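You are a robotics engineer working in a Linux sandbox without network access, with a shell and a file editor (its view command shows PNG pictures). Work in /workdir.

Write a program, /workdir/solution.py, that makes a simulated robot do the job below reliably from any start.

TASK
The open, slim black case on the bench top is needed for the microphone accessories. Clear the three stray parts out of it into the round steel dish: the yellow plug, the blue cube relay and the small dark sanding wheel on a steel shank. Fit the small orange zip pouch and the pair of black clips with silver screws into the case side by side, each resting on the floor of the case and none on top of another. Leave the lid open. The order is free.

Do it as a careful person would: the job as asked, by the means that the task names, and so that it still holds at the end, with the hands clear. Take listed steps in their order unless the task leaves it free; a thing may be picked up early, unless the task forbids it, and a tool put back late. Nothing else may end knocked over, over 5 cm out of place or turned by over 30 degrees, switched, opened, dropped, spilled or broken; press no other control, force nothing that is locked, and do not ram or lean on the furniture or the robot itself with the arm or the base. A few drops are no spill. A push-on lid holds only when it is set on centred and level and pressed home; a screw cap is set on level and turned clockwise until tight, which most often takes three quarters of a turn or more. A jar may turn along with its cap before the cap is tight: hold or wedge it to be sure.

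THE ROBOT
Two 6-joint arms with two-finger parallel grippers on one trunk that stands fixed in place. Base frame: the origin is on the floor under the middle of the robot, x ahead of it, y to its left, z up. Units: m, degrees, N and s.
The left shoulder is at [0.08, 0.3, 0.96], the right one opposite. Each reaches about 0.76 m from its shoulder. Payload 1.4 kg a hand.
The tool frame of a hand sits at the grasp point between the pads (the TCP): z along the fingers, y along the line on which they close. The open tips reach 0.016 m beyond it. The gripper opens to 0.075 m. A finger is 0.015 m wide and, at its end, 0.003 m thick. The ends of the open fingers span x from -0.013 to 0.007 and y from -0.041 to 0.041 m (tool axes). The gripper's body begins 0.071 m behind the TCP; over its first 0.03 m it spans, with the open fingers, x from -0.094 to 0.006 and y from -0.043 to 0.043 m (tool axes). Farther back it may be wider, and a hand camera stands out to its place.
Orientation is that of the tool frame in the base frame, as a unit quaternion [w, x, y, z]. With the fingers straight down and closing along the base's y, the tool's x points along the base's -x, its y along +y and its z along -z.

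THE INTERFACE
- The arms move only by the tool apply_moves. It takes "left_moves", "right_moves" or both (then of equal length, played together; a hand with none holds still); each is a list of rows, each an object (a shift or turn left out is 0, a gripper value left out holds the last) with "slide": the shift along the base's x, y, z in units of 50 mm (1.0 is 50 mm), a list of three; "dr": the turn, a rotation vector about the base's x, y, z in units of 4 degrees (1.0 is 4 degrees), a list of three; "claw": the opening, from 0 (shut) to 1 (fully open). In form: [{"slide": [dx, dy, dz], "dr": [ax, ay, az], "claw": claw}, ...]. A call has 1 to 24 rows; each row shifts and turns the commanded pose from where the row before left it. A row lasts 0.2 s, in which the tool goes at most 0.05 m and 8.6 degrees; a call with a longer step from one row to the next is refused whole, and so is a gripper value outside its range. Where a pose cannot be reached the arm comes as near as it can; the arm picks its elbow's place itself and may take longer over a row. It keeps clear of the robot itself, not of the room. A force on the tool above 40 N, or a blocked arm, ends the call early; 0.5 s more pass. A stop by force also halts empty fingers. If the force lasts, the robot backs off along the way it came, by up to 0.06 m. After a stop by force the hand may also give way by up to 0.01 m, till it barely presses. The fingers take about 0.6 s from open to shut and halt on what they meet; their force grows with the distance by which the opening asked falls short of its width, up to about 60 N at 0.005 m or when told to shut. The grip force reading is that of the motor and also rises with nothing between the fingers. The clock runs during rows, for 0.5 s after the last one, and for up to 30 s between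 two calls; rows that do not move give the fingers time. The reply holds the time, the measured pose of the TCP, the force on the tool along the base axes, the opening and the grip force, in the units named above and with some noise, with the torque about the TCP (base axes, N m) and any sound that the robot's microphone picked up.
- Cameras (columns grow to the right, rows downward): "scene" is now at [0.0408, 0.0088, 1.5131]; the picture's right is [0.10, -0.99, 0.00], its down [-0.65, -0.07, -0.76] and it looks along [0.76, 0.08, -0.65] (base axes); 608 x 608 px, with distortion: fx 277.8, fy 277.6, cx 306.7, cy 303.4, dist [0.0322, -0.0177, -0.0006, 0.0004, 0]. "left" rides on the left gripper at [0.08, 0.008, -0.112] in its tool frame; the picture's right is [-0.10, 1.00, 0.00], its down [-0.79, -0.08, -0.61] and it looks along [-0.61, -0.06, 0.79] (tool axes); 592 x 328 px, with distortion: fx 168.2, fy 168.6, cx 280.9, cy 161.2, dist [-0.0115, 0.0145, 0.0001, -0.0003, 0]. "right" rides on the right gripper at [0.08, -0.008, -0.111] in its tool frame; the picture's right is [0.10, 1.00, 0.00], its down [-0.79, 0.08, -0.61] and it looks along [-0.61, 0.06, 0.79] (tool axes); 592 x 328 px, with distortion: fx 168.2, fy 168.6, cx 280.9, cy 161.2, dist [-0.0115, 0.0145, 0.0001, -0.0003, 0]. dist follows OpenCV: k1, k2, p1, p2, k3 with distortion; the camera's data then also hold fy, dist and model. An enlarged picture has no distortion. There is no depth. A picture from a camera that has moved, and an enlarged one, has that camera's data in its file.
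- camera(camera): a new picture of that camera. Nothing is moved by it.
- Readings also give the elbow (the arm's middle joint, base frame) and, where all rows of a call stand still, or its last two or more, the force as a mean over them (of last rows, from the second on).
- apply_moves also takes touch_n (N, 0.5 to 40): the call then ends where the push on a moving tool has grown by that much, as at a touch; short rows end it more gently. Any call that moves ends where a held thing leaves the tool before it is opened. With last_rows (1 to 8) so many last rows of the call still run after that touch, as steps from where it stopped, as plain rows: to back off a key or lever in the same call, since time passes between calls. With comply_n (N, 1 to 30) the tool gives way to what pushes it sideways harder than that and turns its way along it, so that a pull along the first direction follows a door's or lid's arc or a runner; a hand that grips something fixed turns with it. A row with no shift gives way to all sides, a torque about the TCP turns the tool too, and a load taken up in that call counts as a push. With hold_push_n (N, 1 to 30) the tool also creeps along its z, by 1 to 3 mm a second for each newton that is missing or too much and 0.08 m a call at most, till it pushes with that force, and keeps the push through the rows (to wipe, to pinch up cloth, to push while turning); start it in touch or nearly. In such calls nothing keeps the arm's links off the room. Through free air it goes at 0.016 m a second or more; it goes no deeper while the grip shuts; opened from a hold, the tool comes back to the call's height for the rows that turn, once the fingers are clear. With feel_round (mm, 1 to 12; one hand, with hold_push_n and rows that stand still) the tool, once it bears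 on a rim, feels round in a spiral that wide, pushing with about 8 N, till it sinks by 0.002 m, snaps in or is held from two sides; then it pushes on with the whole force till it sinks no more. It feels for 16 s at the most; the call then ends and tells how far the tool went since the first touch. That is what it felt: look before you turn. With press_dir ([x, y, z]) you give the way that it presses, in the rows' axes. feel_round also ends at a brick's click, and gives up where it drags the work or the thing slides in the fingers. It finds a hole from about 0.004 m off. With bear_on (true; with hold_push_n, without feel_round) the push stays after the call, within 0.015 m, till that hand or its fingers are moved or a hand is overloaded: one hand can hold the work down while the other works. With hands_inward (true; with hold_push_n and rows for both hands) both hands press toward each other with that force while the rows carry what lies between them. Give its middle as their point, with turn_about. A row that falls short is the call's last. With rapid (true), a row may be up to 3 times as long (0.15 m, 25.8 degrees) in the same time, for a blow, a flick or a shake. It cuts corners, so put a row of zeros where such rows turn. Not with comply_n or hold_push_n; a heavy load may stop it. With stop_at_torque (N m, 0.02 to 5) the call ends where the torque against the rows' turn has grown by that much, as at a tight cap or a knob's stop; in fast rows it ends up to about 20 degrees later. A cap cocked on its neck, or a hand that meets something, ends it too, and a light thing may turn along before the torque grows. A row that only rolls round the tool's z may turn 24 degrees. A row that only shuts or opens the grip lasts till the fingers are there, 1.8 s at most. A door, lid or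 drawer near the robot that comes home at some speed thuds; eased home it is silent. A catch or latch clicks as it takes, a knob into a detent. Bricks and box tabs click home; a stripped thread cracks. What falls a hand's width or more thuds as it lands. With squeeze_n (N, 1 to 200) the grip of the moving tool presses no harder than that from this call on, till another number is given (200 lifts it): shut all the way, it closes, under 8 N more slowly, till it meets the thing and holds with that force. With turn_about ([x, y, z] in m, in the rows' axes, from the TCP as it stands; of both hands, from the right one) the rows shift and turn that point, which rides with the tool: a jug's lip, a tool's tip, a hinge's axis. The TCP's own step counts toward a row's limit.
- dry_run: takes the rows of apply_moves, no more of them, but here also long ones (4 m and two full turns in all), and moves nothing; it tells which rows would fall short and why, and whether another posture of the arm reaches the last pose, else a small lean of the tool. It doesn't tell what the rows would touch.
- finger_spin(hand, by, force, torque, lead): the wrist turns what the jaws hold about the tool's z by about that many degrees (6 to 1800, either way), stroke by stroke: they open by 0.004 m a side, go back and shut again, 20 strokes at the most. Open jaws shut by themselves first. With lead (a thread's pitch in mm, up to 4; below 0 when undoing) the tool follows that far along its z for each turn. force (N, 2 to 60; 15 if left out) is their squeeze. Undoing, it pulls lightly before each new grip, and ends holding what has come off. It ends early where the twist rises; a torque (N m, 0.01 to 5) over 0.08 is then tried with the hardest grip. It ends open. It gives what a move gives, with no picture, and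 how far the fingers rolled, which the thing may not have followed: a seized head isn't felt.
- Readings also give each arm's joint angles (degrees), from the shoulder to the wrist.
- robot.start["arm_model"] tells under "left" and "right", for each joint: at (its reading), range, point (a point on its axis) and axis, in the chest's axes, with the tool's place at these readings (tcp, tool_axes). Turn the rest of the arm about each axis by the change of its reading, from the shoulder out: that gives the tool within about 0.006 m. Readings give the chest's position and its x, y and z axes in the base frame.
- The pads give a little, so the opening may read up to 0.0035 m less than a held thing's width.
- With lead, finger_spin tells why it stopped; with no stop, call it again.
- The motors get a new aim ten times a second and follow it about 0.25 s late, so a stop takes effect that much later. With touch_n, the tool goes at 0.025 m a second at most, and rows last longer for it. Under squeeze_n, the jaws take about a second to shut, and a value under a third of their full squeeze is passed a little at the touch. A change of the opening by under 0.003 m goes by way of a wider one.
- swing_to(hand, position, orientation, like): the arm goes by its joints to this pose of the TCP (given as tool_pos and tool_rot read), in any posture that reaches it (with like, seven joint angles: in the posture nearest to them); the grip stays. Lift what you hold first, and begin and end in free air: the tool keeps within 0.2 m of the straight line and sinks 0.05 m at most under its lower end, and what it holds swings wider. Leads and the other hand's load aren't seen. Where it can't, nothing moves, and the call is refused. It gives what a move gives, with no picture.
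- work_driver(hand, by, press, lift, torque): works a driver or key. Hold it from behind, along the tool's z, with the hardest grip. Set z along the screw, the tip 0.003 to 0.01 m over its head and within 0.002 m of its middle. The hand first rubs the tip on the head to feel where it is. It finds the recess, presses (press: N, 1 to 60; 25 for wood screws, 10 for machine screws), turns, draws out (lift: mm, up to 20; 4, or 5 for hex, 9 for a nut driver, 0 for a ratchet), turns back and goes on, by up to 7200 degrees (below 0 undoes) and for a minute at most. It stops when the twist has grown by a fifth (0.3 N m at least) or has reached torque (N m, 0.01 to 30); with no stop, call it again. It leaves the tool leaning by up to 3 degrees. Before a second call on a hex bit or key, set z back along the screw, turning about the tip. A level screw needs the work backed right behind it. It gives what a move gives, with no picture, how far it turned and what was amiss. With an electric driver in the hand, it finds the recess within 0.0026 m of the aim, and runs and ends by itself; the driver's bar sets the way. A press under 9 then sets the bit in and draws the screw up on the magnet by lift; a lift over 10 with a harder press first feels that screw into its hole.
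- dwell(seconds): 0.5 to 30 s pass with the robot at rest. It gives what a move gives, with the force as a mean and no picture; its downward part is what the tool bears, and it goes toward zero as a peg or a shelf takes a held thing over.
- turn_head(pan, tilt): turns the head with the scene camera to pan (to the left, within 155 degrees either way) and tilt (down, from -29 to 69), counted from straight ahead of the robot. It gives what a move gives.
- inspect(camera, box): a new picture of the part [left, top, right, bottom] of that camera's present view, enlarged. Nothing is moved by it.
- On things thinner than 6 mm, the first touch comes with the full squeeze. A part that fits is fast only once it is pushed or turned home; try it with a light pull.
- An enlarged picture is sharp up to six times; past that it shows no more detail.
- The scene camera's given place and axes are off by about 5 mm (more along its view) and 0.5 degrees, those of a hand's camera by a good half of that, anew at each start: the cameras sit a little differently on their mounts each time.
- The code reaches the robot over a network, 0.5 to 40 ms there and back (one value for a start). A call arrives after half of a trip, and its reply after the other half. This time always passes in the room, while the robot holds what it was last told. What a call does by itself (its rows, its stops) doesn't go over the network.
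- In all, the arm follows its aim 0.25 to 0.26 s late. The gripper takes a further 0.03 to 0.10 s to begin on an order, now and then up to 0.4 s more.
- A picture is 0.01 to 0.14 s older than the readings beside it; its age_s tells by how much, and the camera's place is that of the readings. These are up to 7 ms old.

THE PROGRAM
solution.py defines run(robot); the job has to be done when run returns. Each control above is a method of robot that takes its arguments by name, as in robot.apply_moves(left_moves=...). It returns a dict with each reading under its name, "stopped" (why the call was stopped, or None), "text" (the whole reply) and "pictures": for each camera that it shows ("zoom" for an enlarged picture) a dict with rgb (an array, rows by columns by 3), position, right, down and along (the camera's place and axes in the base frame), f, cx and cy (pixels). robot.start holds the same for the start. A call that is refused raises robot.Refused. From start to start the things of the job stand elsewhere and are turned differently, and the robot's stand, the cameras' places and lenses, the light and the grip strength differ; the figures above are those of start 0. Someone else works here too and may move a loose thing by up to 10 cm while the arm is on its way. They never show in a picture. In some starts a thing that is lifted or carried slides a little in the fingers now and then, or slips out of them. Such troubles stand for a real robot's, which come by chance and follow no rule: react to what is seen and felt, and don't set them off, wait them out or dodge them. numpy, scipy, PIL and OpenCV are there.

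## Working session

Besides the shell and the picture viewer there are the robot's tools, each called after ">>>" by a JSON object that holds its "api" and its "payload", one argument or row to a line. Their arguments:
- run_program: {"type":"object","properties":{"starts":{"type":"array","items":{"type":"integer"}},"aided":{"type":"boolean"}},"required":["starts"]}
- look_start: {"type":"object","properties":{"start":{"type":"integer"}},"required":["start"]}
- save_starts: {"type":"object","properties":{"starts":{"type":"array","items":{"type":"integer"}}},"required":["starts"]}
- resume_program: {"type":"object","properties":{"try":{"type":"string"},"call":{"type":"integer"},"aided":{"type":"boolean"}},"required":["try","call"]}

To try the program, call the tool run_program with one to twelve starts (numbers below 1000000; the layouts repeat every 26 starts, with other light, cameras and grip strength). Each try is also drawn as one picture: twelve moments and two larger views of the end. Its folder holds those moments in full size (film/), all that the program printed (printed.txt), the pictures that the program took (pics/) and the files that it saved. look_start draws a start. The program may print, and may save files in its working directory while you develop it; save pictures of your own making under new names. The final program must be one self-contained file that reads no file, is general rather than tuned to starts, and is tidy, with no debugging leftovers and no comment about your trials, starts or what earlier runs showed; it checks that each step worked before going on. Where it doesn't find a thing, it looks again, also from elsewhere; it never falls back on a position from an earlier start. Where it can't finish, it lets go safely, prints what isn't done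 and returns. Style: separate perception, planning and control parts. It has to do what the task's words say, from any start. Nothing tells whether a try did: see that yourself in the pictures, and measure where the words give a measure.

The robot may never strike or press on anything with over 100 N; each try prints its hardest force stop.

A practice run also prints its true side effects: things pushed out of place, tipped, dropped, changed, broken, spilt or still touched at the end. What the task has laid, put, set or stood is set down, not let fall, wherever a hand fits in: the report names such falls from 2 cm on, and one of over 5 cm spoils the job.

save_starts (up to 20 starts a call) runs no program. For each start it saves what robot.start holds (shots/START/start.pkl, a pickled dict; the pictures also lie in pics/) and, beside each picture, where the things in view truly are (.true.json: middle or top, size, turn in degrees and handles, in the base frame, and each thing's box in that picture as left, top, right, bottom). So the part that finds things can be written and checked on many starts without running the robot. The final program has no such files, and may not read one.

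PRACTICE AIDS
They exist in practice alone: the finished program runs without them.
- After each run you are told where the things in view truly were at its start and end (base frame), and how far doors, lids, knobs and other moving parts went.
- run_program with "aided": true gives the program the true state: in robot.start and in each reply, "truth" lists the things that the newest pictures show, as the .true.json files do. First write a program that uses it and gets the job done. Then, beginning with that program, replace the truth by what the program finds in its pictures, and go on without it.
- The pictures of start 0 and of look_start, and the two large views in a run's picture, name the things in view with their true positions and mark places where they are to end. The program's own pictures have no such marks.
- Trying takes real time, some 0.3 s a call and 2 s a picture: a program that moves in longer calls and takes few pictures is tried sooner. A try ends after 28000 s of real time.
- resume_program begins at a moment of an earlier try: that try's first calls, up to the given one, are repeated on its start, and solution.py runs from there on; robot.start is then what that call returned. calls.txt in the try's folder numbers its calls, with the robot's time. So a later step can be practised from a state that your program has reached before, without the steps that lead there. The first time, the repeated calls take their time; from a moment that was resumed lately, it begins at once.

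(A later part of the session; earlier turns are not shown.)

```bash
cd /workdir && cat src/45_scene.py src/50_locate.py src/60_room.py
```

```text
# ======================================================================================
# Perception: what lies where
# ======================================================================================

BENCH_EDGE = 0.45
WORK_X, WORK_Y = (0.44, 0.86), (-0.42, 0.6)
CASE_INSIDE = CASE_SIZE - [2 * CASE_WALL, 2 * CASE_WALL, 0]
OPENINGS = {"case": block((*CASE_INSIDE[:2], 0.015), (0, 0, CASE_SIZE[2] + 0.0075)),
            "dish": rod(2, (DISH_HEIGHT, DISH_HEIGHT + 0.005), DISH_RIM - 0.004, sides=24)}


class Clutter:
    """The parts of the bench that are taken up by things which are no part of the job."""

    CELL = 0.002

    def __init__(self):
        xs, ys = np.arange(0.3, 1.0, self.CELL), np.arange(-0.7, 0.8, self.CELL)
        self.cells = np.dstack(np.broadcast_arrays(xs[:, None], ys, 0.0))
        self.free = self.cells[..., 0] < BENCH_EDGE + 0.03
        self.seen = self.free.copy()
        self.distances = np.ones(self.free.shape)

    def learn(self, view, things):
        """Takes in a view of the head. What has once shown as bare bench stays free."""
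        shown = view.sample(~grown(view.cover_of(*things), 8), self.cells) > 0.5
        bare = grown(grown(view.sample(view.materials["bench"], self.cells) > 0.3, 5), -5)
        for thing in things:
            outline = carry(thing.pose, thing.kind.corners)[:, :2] - self.cells[0, 0, :2]
            under = cv2.fillConvexPoly(np.zeros(shown.shape, np.uint8), cv2.convexHull(
                (outline[:, ::-1] / self.CELL).astype(np.int32)), 1)
            self.free |= grown(under, 4)
            self.seen |= grown(under, 20 if thing.kind.goal else 8)
        self.free |= shown & bare
        self.seen |= shown
        taken = grown(grown((shown | (self.distances < 0)) & ~self.free, -3), 3)
        self.distances = self.CELL * (cv2.distanceTransform(np.uint8(~taken), cv2.DIST_L2, 5) - 1)

    def cell_of(self, points):
        cells = ((points[..., :2] - self.cells[0, 0, :2]) / self.CELL).round().astype(int)
        return tuple(np.moveaxis(np.clip(cells, 0, np.array(self.free.shape) - 1), -1, 0))

    def distance(self, points):
        return self.distances[self.cell_of(points)]

    def known(self, points):
        """False where the clutter might go on behind something that hides the bench."""
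        return self.seen[self.cell_of(points)] | (self.distance(points) > 0.05)


def spots_on(support, vessel, spacing):
    """A grid of places on the bench, or on the floor of the vessel that is this support."""
    if support == "bench":
        return lattice(WORK_X, WORK_Y, spacing)
    x, y = OPENINGS[support].max(axis=0)[:2] - 0.008
    spots = lattice((-x, x), (-y, y), spacing, LEVEL[support])
    return carry(vessel.pose, spots[length(spots[:, :2]) < x] if support == "dish" else spots)


def apart(thing, other):
    """How far a corner of one thing lies, at the most, from the nearest corner of the other."""
    mine, theirs = (carry(t.pose, t.kind.corners) for t in (thing, other))
    return length(mine[:, None] - theirs).min(axis=1).max()


@dataclass
class Layout:
    """Things on the bench, among them the case and the dish."""
    things: list = field(default_factory=list)
    clutter: Clutter = field(default_factory=Clutter)

    def vessel(self, support):
        return next((thing for thing in self.things if thing.kind.name == support), None)

    def parts(self, support=None):
        """The small things: all of them, or those on one support."""
        return [t for t in self.things if t.kind.goal and support in (None, t.support)]

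    def missing(self):
        return [kind for kind, count in WANTED.items()
                for _ in range(count - sum(thing.kind.name == kind.name for thing in self.things))]


class Scene(Layout):
    """The layout as the cameras have shown it."""

    FOUND = 0.25     # the score from which a fit counts anywhere
    EXPECTED = 0.12  # and where the thing was expected

    def finder(self, view, support, target):
        """A finder to which all is hidden that the other known things explain or conceal."""
        hidden = view.hidden | grown(view.cover_of(*[t for t in self.parts() if t is not target]), 3)
        home = self.vessel(support)
        for vessel in map(self.vessel, VESSELS):
            if vessel not in (None, home, target) and (
                    not home or length(vessel.position - view.eye) < length(home.position - view.eye)):
                hidden |= view.cover_of(vessel)
        if home:
            hidden |= ~view.cover(carry(home.pose, OPENINGS[support]))
        if support == "case" and local(home.pose @ home.kind.lid, view.eye)[2] > 0:
            hidden |= view.cover(carry(home.pose, home.kind.solids[1].corners))
        return Finder(view, support, hidden)

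    def recheck(self, view, thing, spread=0.002):
        """The thing as it fits near its known place, or None if the view hardly shows that."""
        finder = self.finder(view, thing.support, thing)
        return finder.refine(thing, spread) if finder.in_sight(thing) > 0.5 else None

    def search(self, view, kind, known=None):
        """The best fit of a kind of thing on any support."""
        fits = [Thing(kind, make_pose())]
        spacing = 0.008 if kind.name == "case" else 0.003
        for support in ["bench"] + [name for name in VESSELS if kind.goal and self.vessel(name)]:
            finder = self.finder(view, support, known)
            fit = finder.find(kind, spots_on(support, self.vessel(support), spacing), spacing)
            if fit.score > 0 and finder.in_sight(fit) > 0.55:
                fits.append(finder.fit_lid(fit) if kind.name == "case" else fit)
        return max(fits, key=lambda fit: fit.score)

    def fit_height(self, view):
        """By how much the camera truly stands higher, going by the sizes of the vessels."""
        def match(lift):
            view.pose = shifted(given, lift * UP)
            scaled = Scene([replace(thing, pose=shifted(
                thing.pose, (thing.position - view.eye) * [1, 1, 0] * lift / view.eye[2]))
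                for thing in self.things])
            fits = [scaled.recheck(view, thing) for thing in scaled.things if not thing.kind.goal]
            view.pose = given
            return sum(fit.score * fit.kind.radius**2 for fit in fits if fit) - 0.005 * abs(lift)

        given = view.pose
        return max(np.linspace(-0.024, 0.024, 17), key=match)

    def move(self, thing, fit):
        """Notes the new place of a thing; what lies in it is expected to have gone along."""
        for part in self.parts():
            if self.vessel(part.support) is thing:
                part.pose, part.score = fit.pose @ inverse(thing.pose) @ part.pose, 0.0
        thing.kind, thing.pose, thing.support, thing.score = fit.kind, fit.pose, fit.support, fit.score
        thing.moves = max(thing.moves, fit.moves)

    def doubt_what_differs(self, view):
        for thing in self.things:
            fit = self.recheck(view, thing) if thing.score else None
            if fit and (fit.score < 0.7 * thing.score or apart(thing, fit) > 0.0015):
                thing.score = 0.0

    def clear_up(self, view, least=FOUND):
        """Looks for the things that are in doubt and for those that are missing."""
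        for thing in self.things:
            if not thing.score:
                near, far = self.recheck(view, thing, 0.004), self.search(view, thing.kind, thing)
                if near and thing is self.vessel("case"):
                    near = self.finder(view, "bench", thing).fit_lid(near)
                note("   clear", thing.kind.name, near and round(near.score, 2), round(far.score, 2), far.support, (far.position - thing.position)[:2] * 1e3)  #dev
                if apart(far, thing) < 0.02 and (not near or far.score > near.score):
                    near = far
                if near and near.score > max(self.EXPECTED, 0.65 * far.score):
                    self.move(thing, near)
                elif far.score > (least if near else 1.5 * least):
                    self.move(thing, far)
        for kind in self.missing():
            fit = self.search(view, kind)
            if fit.score > least:
                self.things.append(fit)

    def find_again(self, views, thing):
        """Whether views from the working arm show the thing in its place; None if none can tell.
        If they show it elsewhere, it is noted there."""
        fits = [fit for fit in (self.recheck(view, thing) for view in views) if fit]
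        if not fits:
            return None
        if any(fit.score > 0.7 * self.EXPECTED and apart(fit, thing) < 0.009 for fit in fits):
            return True
        far = max((self.search(view, thing.kind, thing) for view in views), key=lambda fit: fit.score)
        note("   again", thing.kind.name, [(round(f.score, 2), round(apart(f, thing) * 1e3)) for f in fits], round(far.score, 2), round(apart(far, thing) * 1e3))  #dev
        if far.score > 1.3 * self.FOUND and apart(far, thing) > 0.015:
            self.move(thing, far)
        return False


# ======================================================================================
# Perception: where a hand truly is
# ======================================================================================

def grain(light, mask):
    """The fine pattern of a surface, without its shading."""
    pattern = masked_blur(light, mask, 0.7) - masked_blur(light, mask, 5.0)
    return (np.clip(pattern, -0.15, 0.15) * mask).astype(np.float32)


def peak_offset(before, at, after):
    return 0.5 * (before - after) / (before - 2 * at + after - 1e-9)


class BenchPattern:
    """The mottled bench top as the head sees it. It ties the hand cameras to the head's."""

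    PATCH = 14

    def __init__(self, view, hidden):
        self.view = view
        self.bare = view.bare_bench & ~hidden
        self.light = masked_blur(view.colour[2], self.bare, 1.0)

    def matches(self, view, pose, reach):
        """Points of the bench and the pixels, within reach of the expected, that show them."""
        points = view.on_level(view.all_rays, pose=pose)
        steep = pose[2, 3] > 0.22 * length(points - pose[:3, 3])
        known = steep & (self.view.sample(self.bare, points) > 0.9)
        expected = grain(self.view.sample(self.light, points), known)
        seen = np.pad(grain(view.colour[2], view.bare_bench), reach)
        half, found = self.PATCH, []
        for y, x in itertools.product(*(range(half, size - half, 10) for size in view.size)):
            patch = np.s_[y - half:y + half + 1, x - half:x + half + 1]
            if not known[y, x] or known[patch].mean() < 0.7:
                continue
            around = seen[y - half:y + half + 1 + 2 * reach, x - half:x + half + 1 + 2 * reach]
            likeness = cv2.matchTemplate(around, expected[patch], cv2.TM_CCORR_NORMED)
            _, best, _, (i, j) = cv2.minMaxLoc(likeness)
            if best > 0.55 and 0 < min(i, j) and max(i, j) < 2 * reach:
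                found.append([*points[y, x], x + i - reach + peak_offset(*likeness[j, i - 1:i + 2]),
                              y + j - reach + peak_offset(*likeness[j - 1:j + 2, i])])
        return np.hsplit(np.reshape(found, (-1, 5)), [3])

    def locate(self, view, tool, mount, reach):
        """The true pose of the tool that took this view and its covariance, or None."""
        step = np.zeros(6)
        for reach, tolerances in ((reach, (8, 3, 1.5)), (7, (1.5, 0.7)), (3, (0.5,))):
            points, pixels = self.matches(view, nudged(tool, step) @ mount, reach)
            if len(points) < 15:
                return None

            def misfit(x):
                off = view.project(points, nudged(tool, x) @ mount) - pixels
                return np.concatenate([off.ravel(), x[:3] / 0.05, x[3:] / 0.3])

            for tolerance in tolerances:
                fit = least_squares(misfit, step, loss="cauchy", f_scale=tolerance,
                                    x_scale=[0.01] * 3 + [0.05] * 3, ftol=1e-4)
                step = fit.x
        agree = length(fit.fun[:-6].reshape(-1, 2)) < 1.0
        if agree.sum() < 15 or agree.mean() < 0.6:
            return None
        return nudged(tool, step), np.linalg.inv(fit.jac.T @ fit.jac)


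def find_fingers(views, opening):
    """By what step a hand's camera sits off its given pose, judged by the fingertips in
    enlarged views whose poses are given in the tool's frame."""
    view, tips, pixels = views[0], [], []
    for side in (-1, 1):
        points, facing = trace(view, (FINGER_OUTLINE + [0, opening / 2, 0]) * [1, side, 1], 60)
        outline = view.project(points)

        def score(shifts, sigma):
            return sum(v.edge_fit(outline + shifts[:, None], facing, sigma).mean(1) for v in views)

        shifts = combinations(range(-50, 51, 2), range(-50, 51, 2))
        shift, _ = climb(lambda s: score(s, 1.4), shifts[score(shifts, 1.4).argmax()], (0.25, 0.25))
        tips.append(points.mean(axis=0))
        pixels.append(view.project(tips[-1]) + shift)

    def misfit(step):
        off = view.project(np.array(tips), nudged(view.pose, step)) - pixels
        return np.concatenate([off.ravel() / 0.5, step[:3] / 0.003, step[3:] / 0.005])

    return least_squares(misfit, np.zeros(6), x_scale=0.003).x


class ArmErrors:
    """Learns from camera fixes how the true pose of a tool differs from the pose read."""

    MIDDLE = np.array([0.55, 0.1, 0.0])
    SHIFT, TILT = 0.009, 0.6                                  # of the whole arm, about MIDDLE
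    JOINT_OFFSETS = np.array([0.4, 0.3, 0.5, 2.3, 2.0, 2.3])  # expected sizes, in degrees
    JOINT_SAG = np.array([0.0, 1.2, 1.0, 4.0, 13.0, 0.0])     # degrees a metre of lever
    NEARBY = np.array([20.0, 20.0, 30.0, 30.0, 40.0, 60.0])   # postures that err alike

    def __init__(self, side):
        self.side, self.postures, self.effects, self.errors, self.doubts = side, [], [], [], []

    def causes(self, read):
        """The posture, and the step of the tool that each cause of error would give in it."""
        joints = arm_joints(self.side, read)
        _, points, axes = arm_chain(self.side, joints)
        tcp = read[:3, 3]

        def turning(about, through):
            return np.radians(np.hstack([np.cross(about, tcp - through), about]))

        def shifting(by):
            return np.hstack([by, np.zeros_like(by)])

        levers = np.cross(axes, (tcp + points[-1]) / 2 - points)[:, 2]
        return joints, np.vstack([
            shifting(self.SHIFT * np.eye(3)), self.TILT * turning(np.eye(3), self.MIDDLE),
            shifting(0.01 * (tcp - self.MIDDLE)[None]), shifting(0.002 * read[:3, :3].T),
            0.25 * turning(read[:3, :3].T, points[-1]),
            self.JOINT_OFFSETS[:, None] * turning(axes, points),
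            (self.JOINT_SAG * levers)[:, None] * turning(axes, points)]).T

    def kinship(self, joints, effect):
        """The covariance of the error in one posture with the errors of all fixes."""
        near = np.exp(-0.5 * length((np.array(self.postures) - joints) / self.NEARBY) ** 2)
        unexplained = np.diag([0.0012] * 3 + [0.004] * 3) ** 2
        return effect @ np.vstack(self.effects).T + np.kron(near, unexplained)

    def learn(self, read, true, doubt):
        joints, effect = self.causes(read)
        self.postures.append(joints)
        self.effects.append(effect)
        self.errors.append(step_between(read, true))
        self.doubts.append(2 * doubt + np.diag([0.0005] * 3 + [0.002] * 3) ** 2)
        gram = np.vstack([self.kinship(*fix) for fix in zip(self.postures, self.effects)])
        self.weights = np.linalg.solve(gram + block_diag(*self.doubts), np.ravel(self.errors))

    def stand(self):
        """The pose that takes the arm as it is read to where it truly stands."""
        if not self.errors:
            return make_pose()
        causes = np.vstack(self.effects).T @ self.weights
        middle = make_pose(self.MIDDLE)
        step = np.concatenate([self.SHIFT * causes[:3], np.radians(self.TILT * causes[3:6])])
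        return nudged(middle, step) @ inverse(middle)

    def error(self, read):
        return self.kinship(*self.causes(read)) @ self.weights if self.errors else np.zeros(6)

    def truth(self, read):
        return nudged(read, self.error(read))

    def reading(self, true):
        read = true
        for _ in range(3):
            read = nudged(true, -self.error(read))
        return read


# ======================================================================================
# Planning: free room and ways through it
# ======================================================================================

FLOOR_GIVE = 0.008  # to fingers and loads, which may touch them, floors count as this much lower
SAG = 0.008         # a moving arm may hang this far under its way


def slab_distance(aside, above):
    """Distance from a body, given how far points lie beside it and above its top."""
    return np.hypot(np.maximum(aside, 0), np.maximum(above, 0)) + np.minimum(np.maximum(aside, above), 0)


def body_distance(thing, points, give=FLOOR_GIVE):
    points = local(thing.pose, points)
    x, y, z = points[..., 0], points[..., 1], points[..., 2]
    if thing.kind.name == "case":
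        half = CASE_SIZE / 2 - CASE_CORNER
        outside = slab_distance(np.abs(x) - half[0], np.abs(y) - half[1]) - CASE_CORNER
        pieces = [slab_distance(np.maximum(outside, -outside - CASE_WALL), z - CASE_SIZE[2]),
                  slab_distance(outside, z - CASE_FLOOR + give),
                  box_distance(local(thing.kind.lid, points), (0, 0, 0), LID_SIZE / 2)]
    elif thing.kind is DISH:
        out = np.hypot(x, y)
        wall = np.interp(z, (DISH_FLOOR, DISH_HEIGHT), (DISH_FOOT, DISH_RIM - 0.005))
        pieces = [slab_distance(np.maximum(out - DISH_RIM, wall - out), z - DISH_HEIGHT),
                  slab_distance(out - DISH_RIM, z - DISH_FLOOR + give)]
    else:
        pieces = [box_distance(points, centre, half - edge) - edge
                  for centre, half, edge in thing.kind.boxes]
    return np.min(pieces, axis=0)


class Room(Layout):
    """A layout, as it is or as it will be, that a hand has to keep clear of."""

    AMPLE = 0.04  # greater distances are not told apart

    def without(self, *things):
        return replace(self, things=[t for t in self.things if t not in things])

    def adding(self, *things):
        return replace(self, things=self.things + list(things))

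    def with_case_at(self, pose):
        shift = pose @ inverse(self.vessel("case").pose)
        return replace(self, things=[
            replace(t, pose=shift @ t.pose) if "case" in (t.kind.name, t.support) else t
            for t in self.things])

    def in_sight(self, eye, points):
        """Which of the points no wall and no lid hides from the eye."""
        rays = (eye - points) / np.maximum(eye[2] - points[:, 2:], 0.01)
        heights = np.concatenate([np.arange(0.004, 0.04, 0.004), np.arange(0.04, 0.17, 0.015)])
        along = np.minimum(heights, eye[2] - points[:, 2:])[..., None] * rays[:, None]
        return np.all([body_distance(vessel, points[:, None] + along).min(axis=1) > 0.001
                       for vessel in map(self.vessel, VESSELS) if vessel]
                      + [points[:, 2] < eye[2]], axis=0)

    def distance(self, points, give=FLOOR_GIVE):
        give = np.broadcast_to(give, points.shape[:-1])
        distance = np.minimum(slab_distance(BENCH_EDGE - 0.02 - points[..., 0], points[..., 2] + give),
                              self.clutter.distance(points))
        for thing in self.things:
            near = length(points - thing.position) < length(thing.kind.corners).max() + 0.07
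            distance[near] = np.minimum(distance[near], body_distance(thing, points[near], give[near]))
        return np.minimum(distance, self.AMPLE + LINK_RADIUS)

    def sideways_distance(self, points):
        return np.minimum(self.distance(points, give=1.0), self.AMPLE)


@dataclass
class Mover:
    """An arm as the planner sees it: where it stands, how open it is and what it holds."""
    side: str
    stand: np.ndarray
    opening: float = FULL_OPENING
    load: np.ndarray = field(default_factory=lambda: np.zeros((0, 3)))

    def joints(self, poses):
        return arm_joints(self.side, inverse(self.stand) @ poses)

    def poses(self, joints):
        return self.stand @ arm_chain(self.side, joints)[0]

    def slack(self, poses):
        """Degrees left to the nearest joint limit; below zero where a pose is out of reach."""
        joints = self.joints(poses)
        return np.minimum(joints - JOINT_LOW, JOINT_HIGH - joints).min(axis=-1)

    def clearance(self, room, poses, stride=1):
        """The room around the arm at each pose; with a stride, a quicker bound from above."""
        centres, radii = (values[::-stride] for values in hand_balls(self.opening))
        links = link_balls(self.side, self.joints(poses))[..., ::stride, :]
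        points = np.concatenate([carry(poses, np.vstack([centres, self.load])),
                                 carry(self.stand, links)], axis=-2)
        radii = np.concatenate([radii, np.zeros(len(self.load)), [LINK_RADIUS] * links.shape[-2]])
        distance = room.distance(points, np.where(radii < 0.002, FLOOR_GIVE, 0.0))
        return np.minimum((distance - radii).min(axis=-1), room.AMPLE)

    def leg(self, start, end):
        """Poses on a straight line, turned as the joints would turn the tool between its ends."""
        first, last = self.joints(start), self.joints(end)
        count = int(max(length(end[:3, 3] - start[:3, 3]) / 0.01, np.abs(last - first).max() / 3)) + 2
        return make_pose(np.linspace(start[:3, 3], end[:3, 3], count),
                         self.poses(np.linspace(first, last, count))[:, :3, :3])

    def drawn_back(self, pose, up, back):
        """The pose raised and drawn toward the shoulder, at least as far as the reach needs."""
        inward = (FEET[self.side] - pose[:3, 3]) * [1, 1, 0]
        poses = shifted(pose, up * UP + np.outer(back + np.arange(0, 0.2, 0.005),
                                                 inward / length(inward)))
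        return poses[np.argmax(self.slack(poses) > min(self.slack(pose), 2.0) - 1)]

    def stepping_stones(self, start, end):
        """Poses above both ends of a way and scattered between them."""
        rng = np.random.default_rng(0)
        raised = np.array([[self.drawn_back(pose, up, back) for pose in (start, end)] for up, back
                           in combinations((0.01, 0.025, 0.05, 0.09, 0.14, 0.18), (0, 0.04, 0.1))])
        first, last = np.moveaxis(self.joints(rng.choice(raised, 1200)), 1, 0)
        part = rng.uniform(-0.2, 1.2, (len(first), 1)).clip(0, 1)
        spread = rng.uniform(0.2, 2.2, part.shape) * [8, 10, 15, 15, 15, 20]
        joints = rng.normal(first + part * (last - first), spread)
        scattered = self.poses(joints.clip(JOINT_LOW, JOINT_HIGH))
        return np.concatenate([*raised, scattered[np.abs(scattered[:, 2, 3] - 0.17) < 0.12]])

    def way(self, room, start, end):
        """Poses on a clear way from start to end, or None. A load stays low and over the bench."""
        def clear(poses):
            needed = np.minimum(0.011 + 0.06 * (poses[:, 2, 3] - 0.08).clip(0, 0.15), np.min(
                [end_room - 0.002 + 0.2 * length(poses[:, :3, 3] - pose[:3, 3])
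                 for end_room, pose in zip(ends, (start, end))], axis=0))
            return ((poses[:, 0, 3] > nearest) & (self.slack(poses) > least_slack)
                    & (self.clearance(room, shifted(poses, -SAG * UP)) > needed))

        ends = self.clearance(room, shifted(np.array([start, end]), -SAG * UP))
        nearest = min(start[0, 3], end[0, 3], BENCH_EDGE + 0.04 if len(self.load) else 0.25) - 0.005
        least_slack = min(self.slack(start), 0.0) - 3
        if clear(self.leg(start, end)).all():
            return self.leg(start, end)
        stones = self.stepping_stones(start, end)
        stones = np.concatenate([[start, end], stones[clear(stones)][:200]])
        places = np.hstack([stones[:, :3, 3], 0.001 * self.joints(stones)])
        route = find_route(length(places[:, None] - places), 3 * bool(len(self.load)) * places[:, 2],
                           cache(lambda a, b: clear(self.leg(stones[a], stones[b])).all()))
        return route and np.concatenate([self.leg(*stones[[a, b]]) for a, b in itertools.pairwise(route)])


def find_route(spans, tolls, is_free):
    """The numbers of the stops on a route from stop 0 to stop 1, or None. Routes are grown from
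    both ends until they meet."""
    trees = {0: [0]}, {1: [1]}
    for stop in range(2, len(spans)):
        for tree in trees:
            nearest = min(tree, key=spans[stop].item)
            if is_free(nearest, stop):
                tree[stop] = tree[nearest] + [stop]
        if all(stop in tree for tree in trees):
            return shortened(trees[0][stop] + trees[1][stop][-2::-1], spans, tolls, is_free)
    return None


def shortened(route, spans, tolls, is_free):
    """The route without needless stops and with cheaper ones in the place of the others."""
    short = [route[0]]
    while short[-1] != route[-1]:
        ahead = route[route.index(short[-1]) + 1:]
        short.append(next((stop for stop in ahead[::-1] if is_free(short[-1], stop)), ahead[0]))
    for k in range(1, len(short) - 1):
        before, after = short[k - 1], short[k + 1]
        efforts = spans[before] + spans[after] + tolls
        cheaper = np.argsort(efforts)[:(efforts < efforts[short[k]]).sum()]
        short[k] = next((stop for stop in cheaper[::len(cheaper) // 30 + 1]
                         if is_free(before, stop) and is_free(stop, after)), short[k])
    return short
```

```bash
cd /workdir && cat src/70_plan.py src/75_steps.py
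```

```text
# ======================================================================================
# Planning: taking a thing and laying it down elsewhere
# ======================================================================================

LEAST_CLEARANCE = 0.0015
CARRY_HEIGHT = DISH_HEIGHT + 0.013 + SAG
LETTING_GO = 0.012  # by this much the fingers open to let a thing go


def short_of(value, wanted, unit):
    """A cost that grows as a value falls short."""
    return (np.maximum(wanted - value, 0.0) / unit) ** 2


def tightness(clearance):
    return np.where(clearance < LEAST_CLEARANCE, np.inf, short_of(clearance, 0.008, 0.004))


def hand_rotation(yaw, bank, pitch):
    """Fingers that close across `yaw`, along a line that is `bank` off level."""
    return turn("z", yaw) @ turn("x", bank) @ turn("y", pitch) @ FINGERS_DOWN


def lowest(rotations, points):
    return (rotations[..., 2, :] @ points.T).min(axis=-1)


@dataclass
class Stop:
    """Where the fingers shut or open, with the poses above it for the empty and the full hand."""
    pose: np.ndarray
    opening: float
    cost: float
    above_empty: np.ndarray = None
    above_full: np.ndarray = None


@dataclass
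class Grip:
    stop: Stop
    hold: Hold
    pitch: float
    in_hand: np.ndarray  # the thing's pose in the tool's frame once the fingers have squared it


@dataclass
class Places:
    """Poses in which a thing may be laid on a support, and what each would cost."""
    support: str
    poses: np.ndarray
    costs: np.ndarray


@dataclass
class Transfer:
    side: str
    thing: Thing
    grip: Grip
    release: Stop
    laid: Thing
    path: np.ndarray = None  # the poses of a thing that is slid

    @property
    def cost(self):
        return self.grip.stop.cost + self.release.cost

    @property
    def load(self):
        return carry(self.grip.in_hand, self.thing.kind.skin)


def cost_of(transfer):
    return transfer.cost if transfer else np.inf


def cheapest(transfers):
    best = min(transfers, key=cost_of, default=None)
    return best if np.isfinite(cost_of(best)) else None


def rate_poses(mover, room, poses, costs, count):
    """The costs with those of reach and room added; only the best so many are looked into."""
    slack = mover.slack(poses)
    rated = costs = np.where(slack < 0, np.inf, costs + short_of(slack, 10.0, 10.0))
    for share, stride in ((6, 11), (1, 1)):
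        best = np.argsort(rated)[:min(share * count, np.isfinite(rated).sum())]
        rated = np.full(len(costs), np.inf)
        rated[best] = costs[best] + tightness(mover.clearance(room, poses[best], stride))
    return rated


def way_up(mover, room, stop, rise):
    """The pose so far above a stop with the freest way to it; the stop gets that way's cost."""
    closing, along = stop.pose[:3, 1], stop.pose[:3, 2]
    tops = [shifted(stop.pose, way * rise / way[2])
            for way in (UP - closing * closing[2], UP - along, -along)]
    tops.append(mover.drawn_back(stop.pose, rise, 0.0))
    lines = np.linspace(stop.pose, np.array(tops), 10)
    clearance = replace(mover, opening=stop.opening).clearance(room, lines)
    costs = tightness(clearance).mean(axis=0) + tightness(clearance[-1] - 0.003)
    costs[mover.slack(lines[-1]) < -2] = np.inf
    stop.cost += costs.min()
    return tops[costs.argmin()]


def add_empty_way(mover, room, stop, thing):
    top = max(carry(thing.pose, thing.kind.corners)[:, 2].max(), DISH_HEIGHT) + 0.016
    stop.above_empty = way_up(mover, room, stop, min(top - LEVEL[thing.support], 0.06))


def add_full_way(mover, room, stop, thing, grip):
    untouched = room.sideways_distance(carry(thing.pose, thing.kind.skin)) > 0.005
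    loaded = replace(mover, load=carry(grip.in_hand, thing.kind.skin[untouched]))
    stop.above_full = way_up(loaded, room, stop, CARRY_HEIGHT - LEVEL[thing.support])


def grips_by(thing, hold, opening, rate=lambda poses, costs: costs):
    """The best grip by this hold for each side from which, and each slant at which, it is taken."""
    across = thing.pose[:3, :3] @ hold.across
    if abs(across[2]) > 0.3:
        return
    square = np.degrees(np.arctan2(across[1], across[0])) - 90
    groups = (1, -1), range(-60, 61, 5)
    side, pitch, skew, bank, aside = combinations(
        *groups, (-15, 0, 15), range(-30, 31, 5), (-1, 0, 1) if hold.play else (0,)).T
    yaw, slope = square + 90 * (1 - side), side * np.degrees(np.arcsin(across[2]))
    rotations = hand_rotation(yaw + skew, slope + bank, pitch)
    points = carry(thing.pose, np.array([hold.point])) + np.outer(aside * hold.play,
                                                                  turn("z", square)[:, 0])
    tip, up_the_pad = np.array([0.001, 0.0, TIP]), np.array([-0.35, 0.0, -1.0])
    tip_height = (LEVEL[thing.support] + hold.floor + 0.002
                  - lowest(rotations, finger_points(hold.width) - tip))
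    depth = np.minimum((points[:, 2] - tip_height) / (rotations[:, 2] @ up_the_pad), hold.bite)
    too_shallow = short_of(depth, min(hold.bite, 0.006), 0.003)
    pads = tip + np.outer(depth, up_the_pad)
    poses = make_pose(points - (rotations @ pads[..., None])[..., 0], rotations)
    costs = (hold.cost + (bank / 10 / hold.leeway) ** 2 + (skew / 11 / min(hold.leeway, 1)) ** 2
             + (pitch / 50) ** 2 + (pitch / 55) ** 8 + 0.5 * aside**2 + too_shallow)
    costs = rate(poses, np.where(too_shallow > 1.8, np.inf, costs))
    by_group = costs.reshape(len(groups[0]) * len(groups[1]), -1)
    for k in by_group.argmin(axis=1) + np.arange(0, by_group.size, by_group.shape[1]):
        if np.isfinite(costs[k]):
            squared = hand_rotation(yaw[k], slope[k], pitch[k])
            in_hand = inverse(make_pose(points[k] - squared @ pads[k], squared)) @ thing.pose
            yield Grip(Stop(poses[k], opening, costs[k]), hold, pitch[k], in_hand)


def find_grips(mover, room, thing):
    best = {}
    for hold, spare in itertools.product(thing.kind.holds, (0.011, 0.018)):
        rate = partial(rate_poses, replace(mover, opening=hold.width + spare), room, count=1000)
        for grip in grips_by(thing, hold, hold.width + spare, rate):
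            key = hold, grip.pitch, (grip.in_hand[:3, :3] @ hold.across)[1] > 0
            if key not in best or grip.stop.cost < best[key].stop.cost:
                best[key] = grip
    for grip in best.values():
        add_empty_way(mover, room, grip.stop, thing)
        if thing.kind.goal:
            add_full_way(mover, room.without(thing), grip.stop, thing, grip)
    return [grip for grip in best.values() if np.isfinite(grip.stop.cost)]


def ease_of_reach(movers, room, points, rng):
    """For each point, the share of ways to hold a hand in which it gets there."""
    rotations = hand_rotation(rng.uniform(-150, 150, 60), 0.0, rng.uniform(-10, 55, 60))
    poses = make_pose(points[:, None], rotations).reshape(-1, 4, 4)
    costs = [rate_poses(replace(mover, opening=0.0), room, poses, np.zeros(len(poses)), 3000)
             for mover in movers]
    return np.isfinite(costs).reshape(len(movers), len(points), -1).mean(axis=(0, 2))


def find_places(movers, room, thing, support, rng):
    """Poses in which the thing could lie in a vessel, with costs for being cramped, for
    lying askew in the case and for using up room that is easy to reach."""
    vessel = room.vessel(support)
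    spots, yaws = spots_on(support, vessel, 0.003), rng.uniform(0, 360, 6000)
    rotations = turn("z", yaws + heading(vessel.pose) - heading(thing.pose)) @ thing.pose[:3, :3]
    poses = make_pose(rng.choice(spots, len(yaws)) + UP * thing.kind.depth(rotations[0]), rotations)
    clearance = room.sideways_distance(carry(poses, thing.kind.skin)).min(axis=1)
    clearance -= 0.002 if support == "dish" else 0.008
    costs = short_of(clearance, 0.007, 0.006) + (support == "case") * np.sin(np.radians(2 * yaws)) ** 2
    poses, costs = poses[clearance > 0][:1200], costs[clearance > 0][:1200]
    probes = spots_on(support, vessel, 0.012) + UP * 0.02
    ease = np.sqrt(ease_of_reach(movers, room.without(*room.parts()), probes, rng)) + 0.01
    free = room.sideways_distance(probes - UP * 0.01).clip(0.001, None)
    beside = body_distance(Thing(thing.kind, make_pose()), carry(inverse(poses), probes - UP * 0.01))
    left = np.clip(beside, 0.0, free) ** 2 @ ease / (free**2 @ ease)
    return Places(support, poses, costs + 5 * (left.max(initial=0) - left))


def releases_for(mover, room, thing, grip, places, rng):
    """The best ways in which a hand with this grip could let go at one of the places."""
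    count, leeway = 6000, grip.hold.leeway
    chosen = rng.integers(len(places.poses), size=count)
    bank, tilt = rng.normal(0, 13 * leeway, count), rng.normal(0, 7, count)
    level = (places.poses @ inverse(grip.in_hand))[chosen]
    yaw = np.degrees(np.arctan2(level[:, 1, 1], level[:, 0, 1])) - 90
    rotations = hand_rotation(yaw, bank, grip.pitch + tilt)
    mover = replace(mover, opening=grip.hold.width + LETTING_GO)
    under = np.vstack([carry(grip.in_hand, thing.kind.corners), finger_points(grip.hold.width)])
    middle = grip.in_hand[:3, 3]
    drop = -lowest(rotations, under - middle) - thing.kind.depth(thing.pose[:3, :3])
    poses = make_pose(places.poses[chosen, :3, 3] + np.outer(drop, UP) - rotations @ middle, rotations)
    costs = places.costs[chosen] + (bank / 18 / leeway) ** 2 + (tilt / 12) ** 2 + (drop / 0.007) ** 2
    costs = rate_poses(mover, room, poses, np.where(drop > 0.012, np.inf, costs), 120)
    return [Transfer(mover.side, thing, grip, Stop(poses[k], mover.opening, costs[k]),
                     Thing(thing.kind, places.poses[chosen[k]], places.support, 0.0, thing.moves + 1))
            for k in np.argsort(costs)[:3] if np.isfinite(costs[k])]


def plan_transfer(mover, room, thing, grips, places, rng):
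    """The best way to take the thing by one of the grips to one of the places, or None."""
    if not len(places.poses):
        return None
    room = room.without(thing)
    transfers = sorted((transfer for grip in grips for transfer
                        in releases_for(mover, room, thing, grip, places, rng)), key=cost_of)[:40]
    for transfer in transfers:
        add_empty_way(mover, room.adding(transfer.laid), transfer.release, transfer.laid)
        add_full_way(mover, room, transfer.release, transfer.laid, transfer.grip)
    tried = []
    while len(tried) < 4 and cost_of(cheapest(transfers)) + 2 * len(tried) < cost_of(cheapest(tried)):
        transfer = cheapest(transfers)
        loaded = replace(mover, opening=transfer.grip.hold.width, load=transfer.load)
        way = loaded.way(room, transfer.grip.stop.above_full, transfer.release.above_full)
        climbed = np.inf if way is None else way[:, 2, 3].max() - way[[0, -1], 2, 3].max()
        transfer.release.cost += climbed / 0.04
        tried.append(transfer)
        transfers = [other for other in transfers if 15 < length(
            mover.joints(other.release.pose) - mover.joints(transfer.release.pose))]
    return cheapest(tried)


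def onward_costs(mover, room, thing, poses, goals, rng):
    """For each pose of the thing, about what it would cost to take it from there to a goal."""
    if not len(poses) or not len(goals.poses):
        return np.full(len(poses), np.inf)
    transfers = [transfer for hold in thing.kind.holds
                 for grip in grips_by(thing, hold, hold.width + 0.018)
                 for transfer in releases_for(mover, room, thing, grip, goals, rng)[:1]]
    costs = [rate_poses(replace(mover, opening=transfer.grip.stop.opening), room,
                        poses @ inverse(transfer.grip.in_hand), np.full(len(poses), transfer.cost), 150)
             for transfer in transfers]
    return np.min(costs + [np.full(len(poses), np.inf)], axis=0)


def displacement(pose, other):
    """How far the case goes from one pose to the other, with its turn counted in."""
    return length(step_between(pose, other) * [1, 1, 0, 0, 0, 0.1])


def plan_slide(mover, room, path):
    """The best way to slide the case, with what lies in it, through these poses, or None."""
    rooms = room, room.with_case_at(path[-1])
    case, slid = (each.vessel("case") for each in rooms)
    shifts, slides = path @ inverse(case.pose), []
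    pull = (slid.position - case.position) / displacement(case.pose, slid.pose)
    for grip in find_grips(mover, rooms[0], case) + [
            replace(grip, stop=replace(grip.stop, pose=inverse(shifts[-1]) @ grip.stop.pose))
            for grip in find_grips(mover, rooms[1], slid)]:
        lever = np.cross(pull, grip.stop.pose[:3, 3] - case.position)[2]
        way = shifts @ grip.stop.pose
        if mover.slack(way).min() < 0:
            continue
        first, last = stops = [Stop(pose, grip.stop.opening, 0.0) for pose in way[[0, -1]]]
        for stop, each in zip(stops, rooms):
            stop.cost = rate_poses(replace(mover, opening=stop.opening), each, stop.pose[None],
                                   np.array([grip.stop.cost / 2 + (lever / 0.05) ** 2]), 1)[0]
            add_empty_way(mover, each, stop, each.vessel("case"))
        slides.append(Transfer(mover.side, case, replace(grip, stop=first), last,
                               Thing(case.kind, slid.pose, moves=case.moves + 1), path))
    return cheapest(slides)


def plan_look(mover, room, mount, targets, rng):
    """Poses from which the hand's camera shows many of the target points, the best first,
    each with the points that it shows."""
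    joints = rng.uniform(JOINT_LOW + 4, JOINT_HIGH - 4, (60000, 6))
    poses = mover.poses(joints)
    poses = poses[(poses[:, 0, 3] > 0.4) & (np.abs(poses[:, 2, 3] - 0.2) < 0.1)
                  & (poses[:, 2, 2] < -0.4)
                  & (length(poses[:, :3, 3] - targets.mean(axis=0)) < 0.4)][:1500]
    poses = poses[mover.clearance(room, poses) > 0.03]
    points = carry(inverse(poses @ mount), targets)
    x, y = np.moveaxis(points[..., :2] / np.maximum(points[..., 2:], 1e-3), -1, 0)
    shown = (np.abs(x) < 1.3) & (y > -0.8) & (y < np.where(np.abs(x) > 0.75, 0.6, -0.2))
    eyes = (poses @ mount)[:, :3, 3]
    rays = eyes[:, None] - targets
    worth = rays[..., 2] / length(rays) * ramp(length(rays), 0.6, 0.25)
    likely = np.argsort(-(shown * worth).sum(axis=1))[:200]
    for k in likely:
        shown[k] &= room.in_sight(eyes[k], targets)
    best = likely[np.argsort(-(shown * worth)[likely].sum(axis=1))[:5]]
    return [(poses[k], shown[k]) for k in best if shown[k].any()]


# ======================================================================================
# Planning: what to do next
# ======================================================================================

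def lies_well(room, thing):
    """Whether the thing is where it has to end; in the case it must rest on nothing but the floor."""
    if thing.support != thing.kind.goal:
        return False
    earlier = replace(room, things=room.things[:room.things.index(thing)]).adding(room.vessel("case"))
    return thing.support == "dish" or earlier.sideways_distance(
        carry(thing.pose, thing.kind.skin)).min() > -0.002


def first_of(options):
    return next(filter(None, options), None)


def paths_of_case(start, end):
    """Ways to slide from one pose to another: straight, or with a turn on the spot in between."""
    if abs(step_between(start, end)[5]) < 0.4:
        yield line_between(start, end)
    for pivot in ((end[0, 3], start[1, 3], 0), end[:3, 3], start[:3, 3]):
        stops = start, make_pose(pivot, start[:3, :3]), make_pose(pivot, end[:3, :3]), end
        yield np.concatenate([line_between(a, b) for a, b in itertools.pairwise(stops)
                              if displacement(a, b) > 1e-4])


def gap_to(case, path, thing):
    """For each pose on its path, how near the case comes to the thing."""
    points = carry(inverse(path), carry(thing.pose, thing.kind.outline) * [1, 1, 0])
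    return np.min([body_distance(replace(case, pose=make_pose()), points + UP * height, 0.0)
                   for height in (0.01, 0.04)], axis=(0, 2))


class Planner:
    """Chooses the next transfer. It may go by way of the bench, to change the grip or the hand.
    If the hands cannot work in the case where it stands, it is drawn nearer or turned for a while."""

    EASY = 7.0      # a transfer up to this cost is taken without a search for a better one
    AWKWARD = 9.0   # a grip beyond this cost is a reason to move the case
    DETOUR = 3.0    # the cost of laying a thing on the bench in between
    MOST_MOVES = 3  # after so many moves a thing makes no more detours
    OVERHANG = 0.03  # so far may an end of the case stand out over the bench's edge

    def __init__(self, movers, room, eye, rng):
        self.movers, self.room, self.eye, self.rng = movers, room, eye, rng

    def next_transfer(self, home):
        """`home` is where the case stood before it was slid, or None."""
        def undone(*kinds):
            return [thing for kind in kinds for thing in room.parts()
                    if thing.kind is kind and not lies_well(room, thing)]

        def options():
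            if strays or room.missing() or undone(POUCH, CLIP):
                if self.lid_in_the_way(room) or max(self.stray_costs(room), default=0) > self.AWKWARD:
                    yield self.move_case()
            yield self.best_transfer(strays)
            if strays:
                yield self.move_case(at_any_rate=True)
            yield self.best_transfer(undone(POUCH))
            yield self.best_transfer(undone(CLIP))
            if undone(POUCH, CLIP):
                yield self.make_room()
            yield self.slide_home(home)

        room = self.room
        strays = undone(RELAY, WHEEL, PLUG)
        return first_of(options())

    def transfer_to(self, room, thing, places):
        return cheapest(plan_transfer(mover, room, thing, find_grips(mover, room, thing), places,
                                      self.rng) for mover in self.movers)

    def goal_places(self, room, thing):
        return find_places(self.movers, room.without(thing), thing, thing.kind.goal, self.rng)

    def best_transfer(self, things):
        transfers = []
        for thing in things:
            transfers.append(self.transfer_to(self.room, thing, self.goal_places(self.room, thing)))
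            if cost_of(transfers[-1]) < self.EASY * (1 + 1.5 * thing.moves):
                return transfers[-1]
        for thing in things:
            transfers.append(self.by_the_bench(thing, self.room))
            if cost_of(transfers[-1]) < self.EASY + self.DETOUR:
                break
        return cheapest(transfers)

    def bench_places(self, room, thing):
        """Roomy places near the front of the bench."""
        yaws = self.rng.uniform(0, 360, 8000)
        spots = self.rng.uniform([BENCH_EDGE + 0.025, -0.3, 0], [BENCH_EDGE + 0.13, 0.5, 0], (8000, 3))
        poses = make_pose(spots + UP * thing.kind.depth(thing.pose[:3, :3]),
                          turn("z", yaws) @ thing.pose[:3, :3])
        skins = carry(poses, thing.kind.skin)
        to_edge = skins[..., 0].min(axis=1) - BENCH_EDGE - (0.02 if thing.kind is WHEEL else 0.0)
        clearance = np.minimum(room.without(thing).sideways_distance(skins).min(axis=1), to_edge)
        carried = sum(length(spots - each.position) for each in (thing, room.vessel(thing.kind.goal)))
        costs = short_of(clearance, 0.03, 0.015) + 3 * (carried - carried.min())
        roomy = np.flatnonzero(clearance > 0.015)[:1500]
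        return Places("bench", poses[roomy], costs[roomy])

    def by_the_bench(self, thing, later, keep_free=()):
        """A transfer to a place on the bench from which, in the later room, it gets to its goal."""
        if thing.moves >= self.MOST_MOVES:
            return None
        goals = self.goal_places(later, thing)
        places = self.bench_places(self.room.adding(*keep_free), thing)
        costs = places.costs + self.DETOUR * (1 + 2 * thing.moves) + np.min(
            [onward_costs(mover, later.without(thing), thing, places.poses, goals, self.rng)
             for mover in self.movers], axis=0)
        good = costs < costs.min(initial=np.inf) + 6
        return self.transfer_to(self.room, thing, Places("bench", places.poses[good], costs[good]))

    def make_room(self):
        """Takes a thing out of the case again, as the others cannot be laid beside it."""
        return cheapest(self.by_the_bench(thing, self.room) for thing in self.room.parts("case"))

    def another_release(self, transfer):
        """A new end for a transfer whose thing is in the hand; at worst it is put back."""
        mover = next(mover for mover in self.movers if mover.side == transfer.side)
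        thing = transfer.thing
        options = [self.bench_places(self.room, thing)]
        if transfer.laid.support != "bench":
            options.insert(0, self.goal_places(self.room, thing))
        for places in options:
            other = plan_transfer(mover, self.room, thing, [transfer.grip], places, self.rng)
            if other:
                return other
        return replace(transfer, release=transfer.grip.stop, laid=replace(thing, score=0.0))

    def stray_costs(self, room):
        """For each stray part in the case, the cost of its best grip if it lay there alone."""
        bare = room.without(*room.parts())
        return [min((grip.stop.cost for mover in self.movers
                     for grip in find_grips(mover, bare.adding(thing), thing)), default=30.0)
                for thing in room.parts("case") if thing.kind.goal != "case"]

    def lid_in_the_way(self, room):
        floor = spots_on("case", room.vessel("case"), 0.012) + 0.012 * UP
        return room.in_sight(self.eye, floor).mean() < 0.8

    def clear_paths(self, pose, gap):
        """The paths to a pose on which the case keeps this gap to the dish and to the clutter."""
        def is_clear(path):
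            outlines = carry(path, case.kind.outline)
            gaps = np.column_stack([clutter.distance(outlines).min(axis=1), gap_to(case, path, dish)])
            return (gaps > np.minimum(gaps[0] - 0.004, gap)).all() and clutter.known(outlines).all()

        (case, dish), clutter = map(self.room.vessel, VESSELS), self.room.clutter
        return list(filter(is_clear, paths_of_case(case.pose, pose)))

    def in_the_way(self, path):
        return [thing for thing in self.room.parts("bench")
                if gap_to(self.room.vessel("case"), path[2:], thing).min() < 0.015]

    def slide_along(self, path):
        room = self.room.without(*self.in_the_way(path))
        return cheapest(plan_slide(mover, room, path) for mover in self.movers)

    def first_step_of(self, slide):
        """The slide itself, or else a transfer of a thing that lies in its way or that would be
        hard to get at afterwards."""
        in_the_way = self.in_the_way(slide.path)
        later = self.room.without(*in_the_way, *self.room.parts("case")).with_case_at(slide.path[-1])
        swept = [replace(slide.thing, pose=pose) for pose in slide.path[::-2]]
        for thing in sorted(self.room.parts("bench"), key=lambda thing: -thing.kind.radius):
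            if thing in in_the_way or not thing.moves and 2 * self.EASY < cost_of(
                    self.transfer_to(later, thing, self.goal_places(later, thing))):
                clearing = self.by_the_bench(thing, later, swept)
                if clearing:
                    return clearing
        return None if in_the_way else slide

    def paths_nearer(self, angle, share):
        """Paths that turn the case by this angle and take it this share of the way to the front."""
        case = self.room.vessel("case")
        for aside in (0, -0.02, 0.02, -0.04, 0.04, -0.06, 0.06, -0.08):
            turned = nudged(case.pose, (0, aside, 0, 0, 0, np.radians(angle)))
            ahead = min(carry(turned, CASE.solids[0].corners)[:, 0].min() + self.OVERHANG,
                        turned[0, 3] - 0.085) - BENCH_EDGE
            pose = shifted(turned, (-share * ahead, 0, 0))
            if displacement(case.pose, pose) > 0.02 and not self.lid_in_the_way(
                    self.room.with_case_at(pose)):
                yield from self.clear_paths(pose, 0.012)[:1]

    def move_case(self, at_any_rate=False):
        """A step toward a pose of the case in which its inside is easier to get at."""
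        def hardship(room):
            return sum(cost + 10 * (cost > self.AWKWARD - 2) for cost in self.stray_costs(room))

        case, hidden = self.room.vessel("case"), self.lid_in_the_way(self.room)
        if case.moves >= self.MOST_MOVES:
            return None
        def effort(slide):
            return (hardship(self.room.with_case_at(slide.laid.pose)) + slide.cost / 2
                    + 25 * displacement(case.pose, slide.laid.pose)
                    + self.DETOUR * len(self.in_the_way(slide.path)))

        moves = (combinations((-90, -75, 75, 90, 105), (1, 0.7)) if hidden
                 else combinations([0], (1, 0.8, 0.6, 0.35)))
        slides = [self.slide_along(path) for move in moves
                  for path in itertools.islice(self.paths_nearer(*move), 3)]
        options = sorted(((effort(slide), slide) for slide in slides if slide), key=lambda each: each[0])
        now = np.inf if hidden or at_any_rate else hardship(self.room)
        note("   nearer", round(now, 1), len(options), [(round(o[0], 1), (o[1].laid.position[:2] * 1e3).round(), heading(o[1].laid.pose).round()) for o in options[:4]])  #dev
        return first_of(self.first_step_of(slide) for cost, slide in options[:5] if cost < now)

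    def slide_home(self, home):
        case = self.room.vessel("case")
        if home is None or displacement(case.pose, home) < 0.03 or case.moves >= 2 * self.MOST_MOVES:
            return None
        slides = (cheapest(self.slide_along(path)
                           for shift in combinations((-0.004, -0.014), (0, -0.012, 0.012), [0])
                           for path in self.clear_paths(shifted(home, shift), gap)[:1])
                  for gap in (0.012, 0.006, 0.0))
        return first_of(self.first_step_of(slide) for slide in slides if slide)
```

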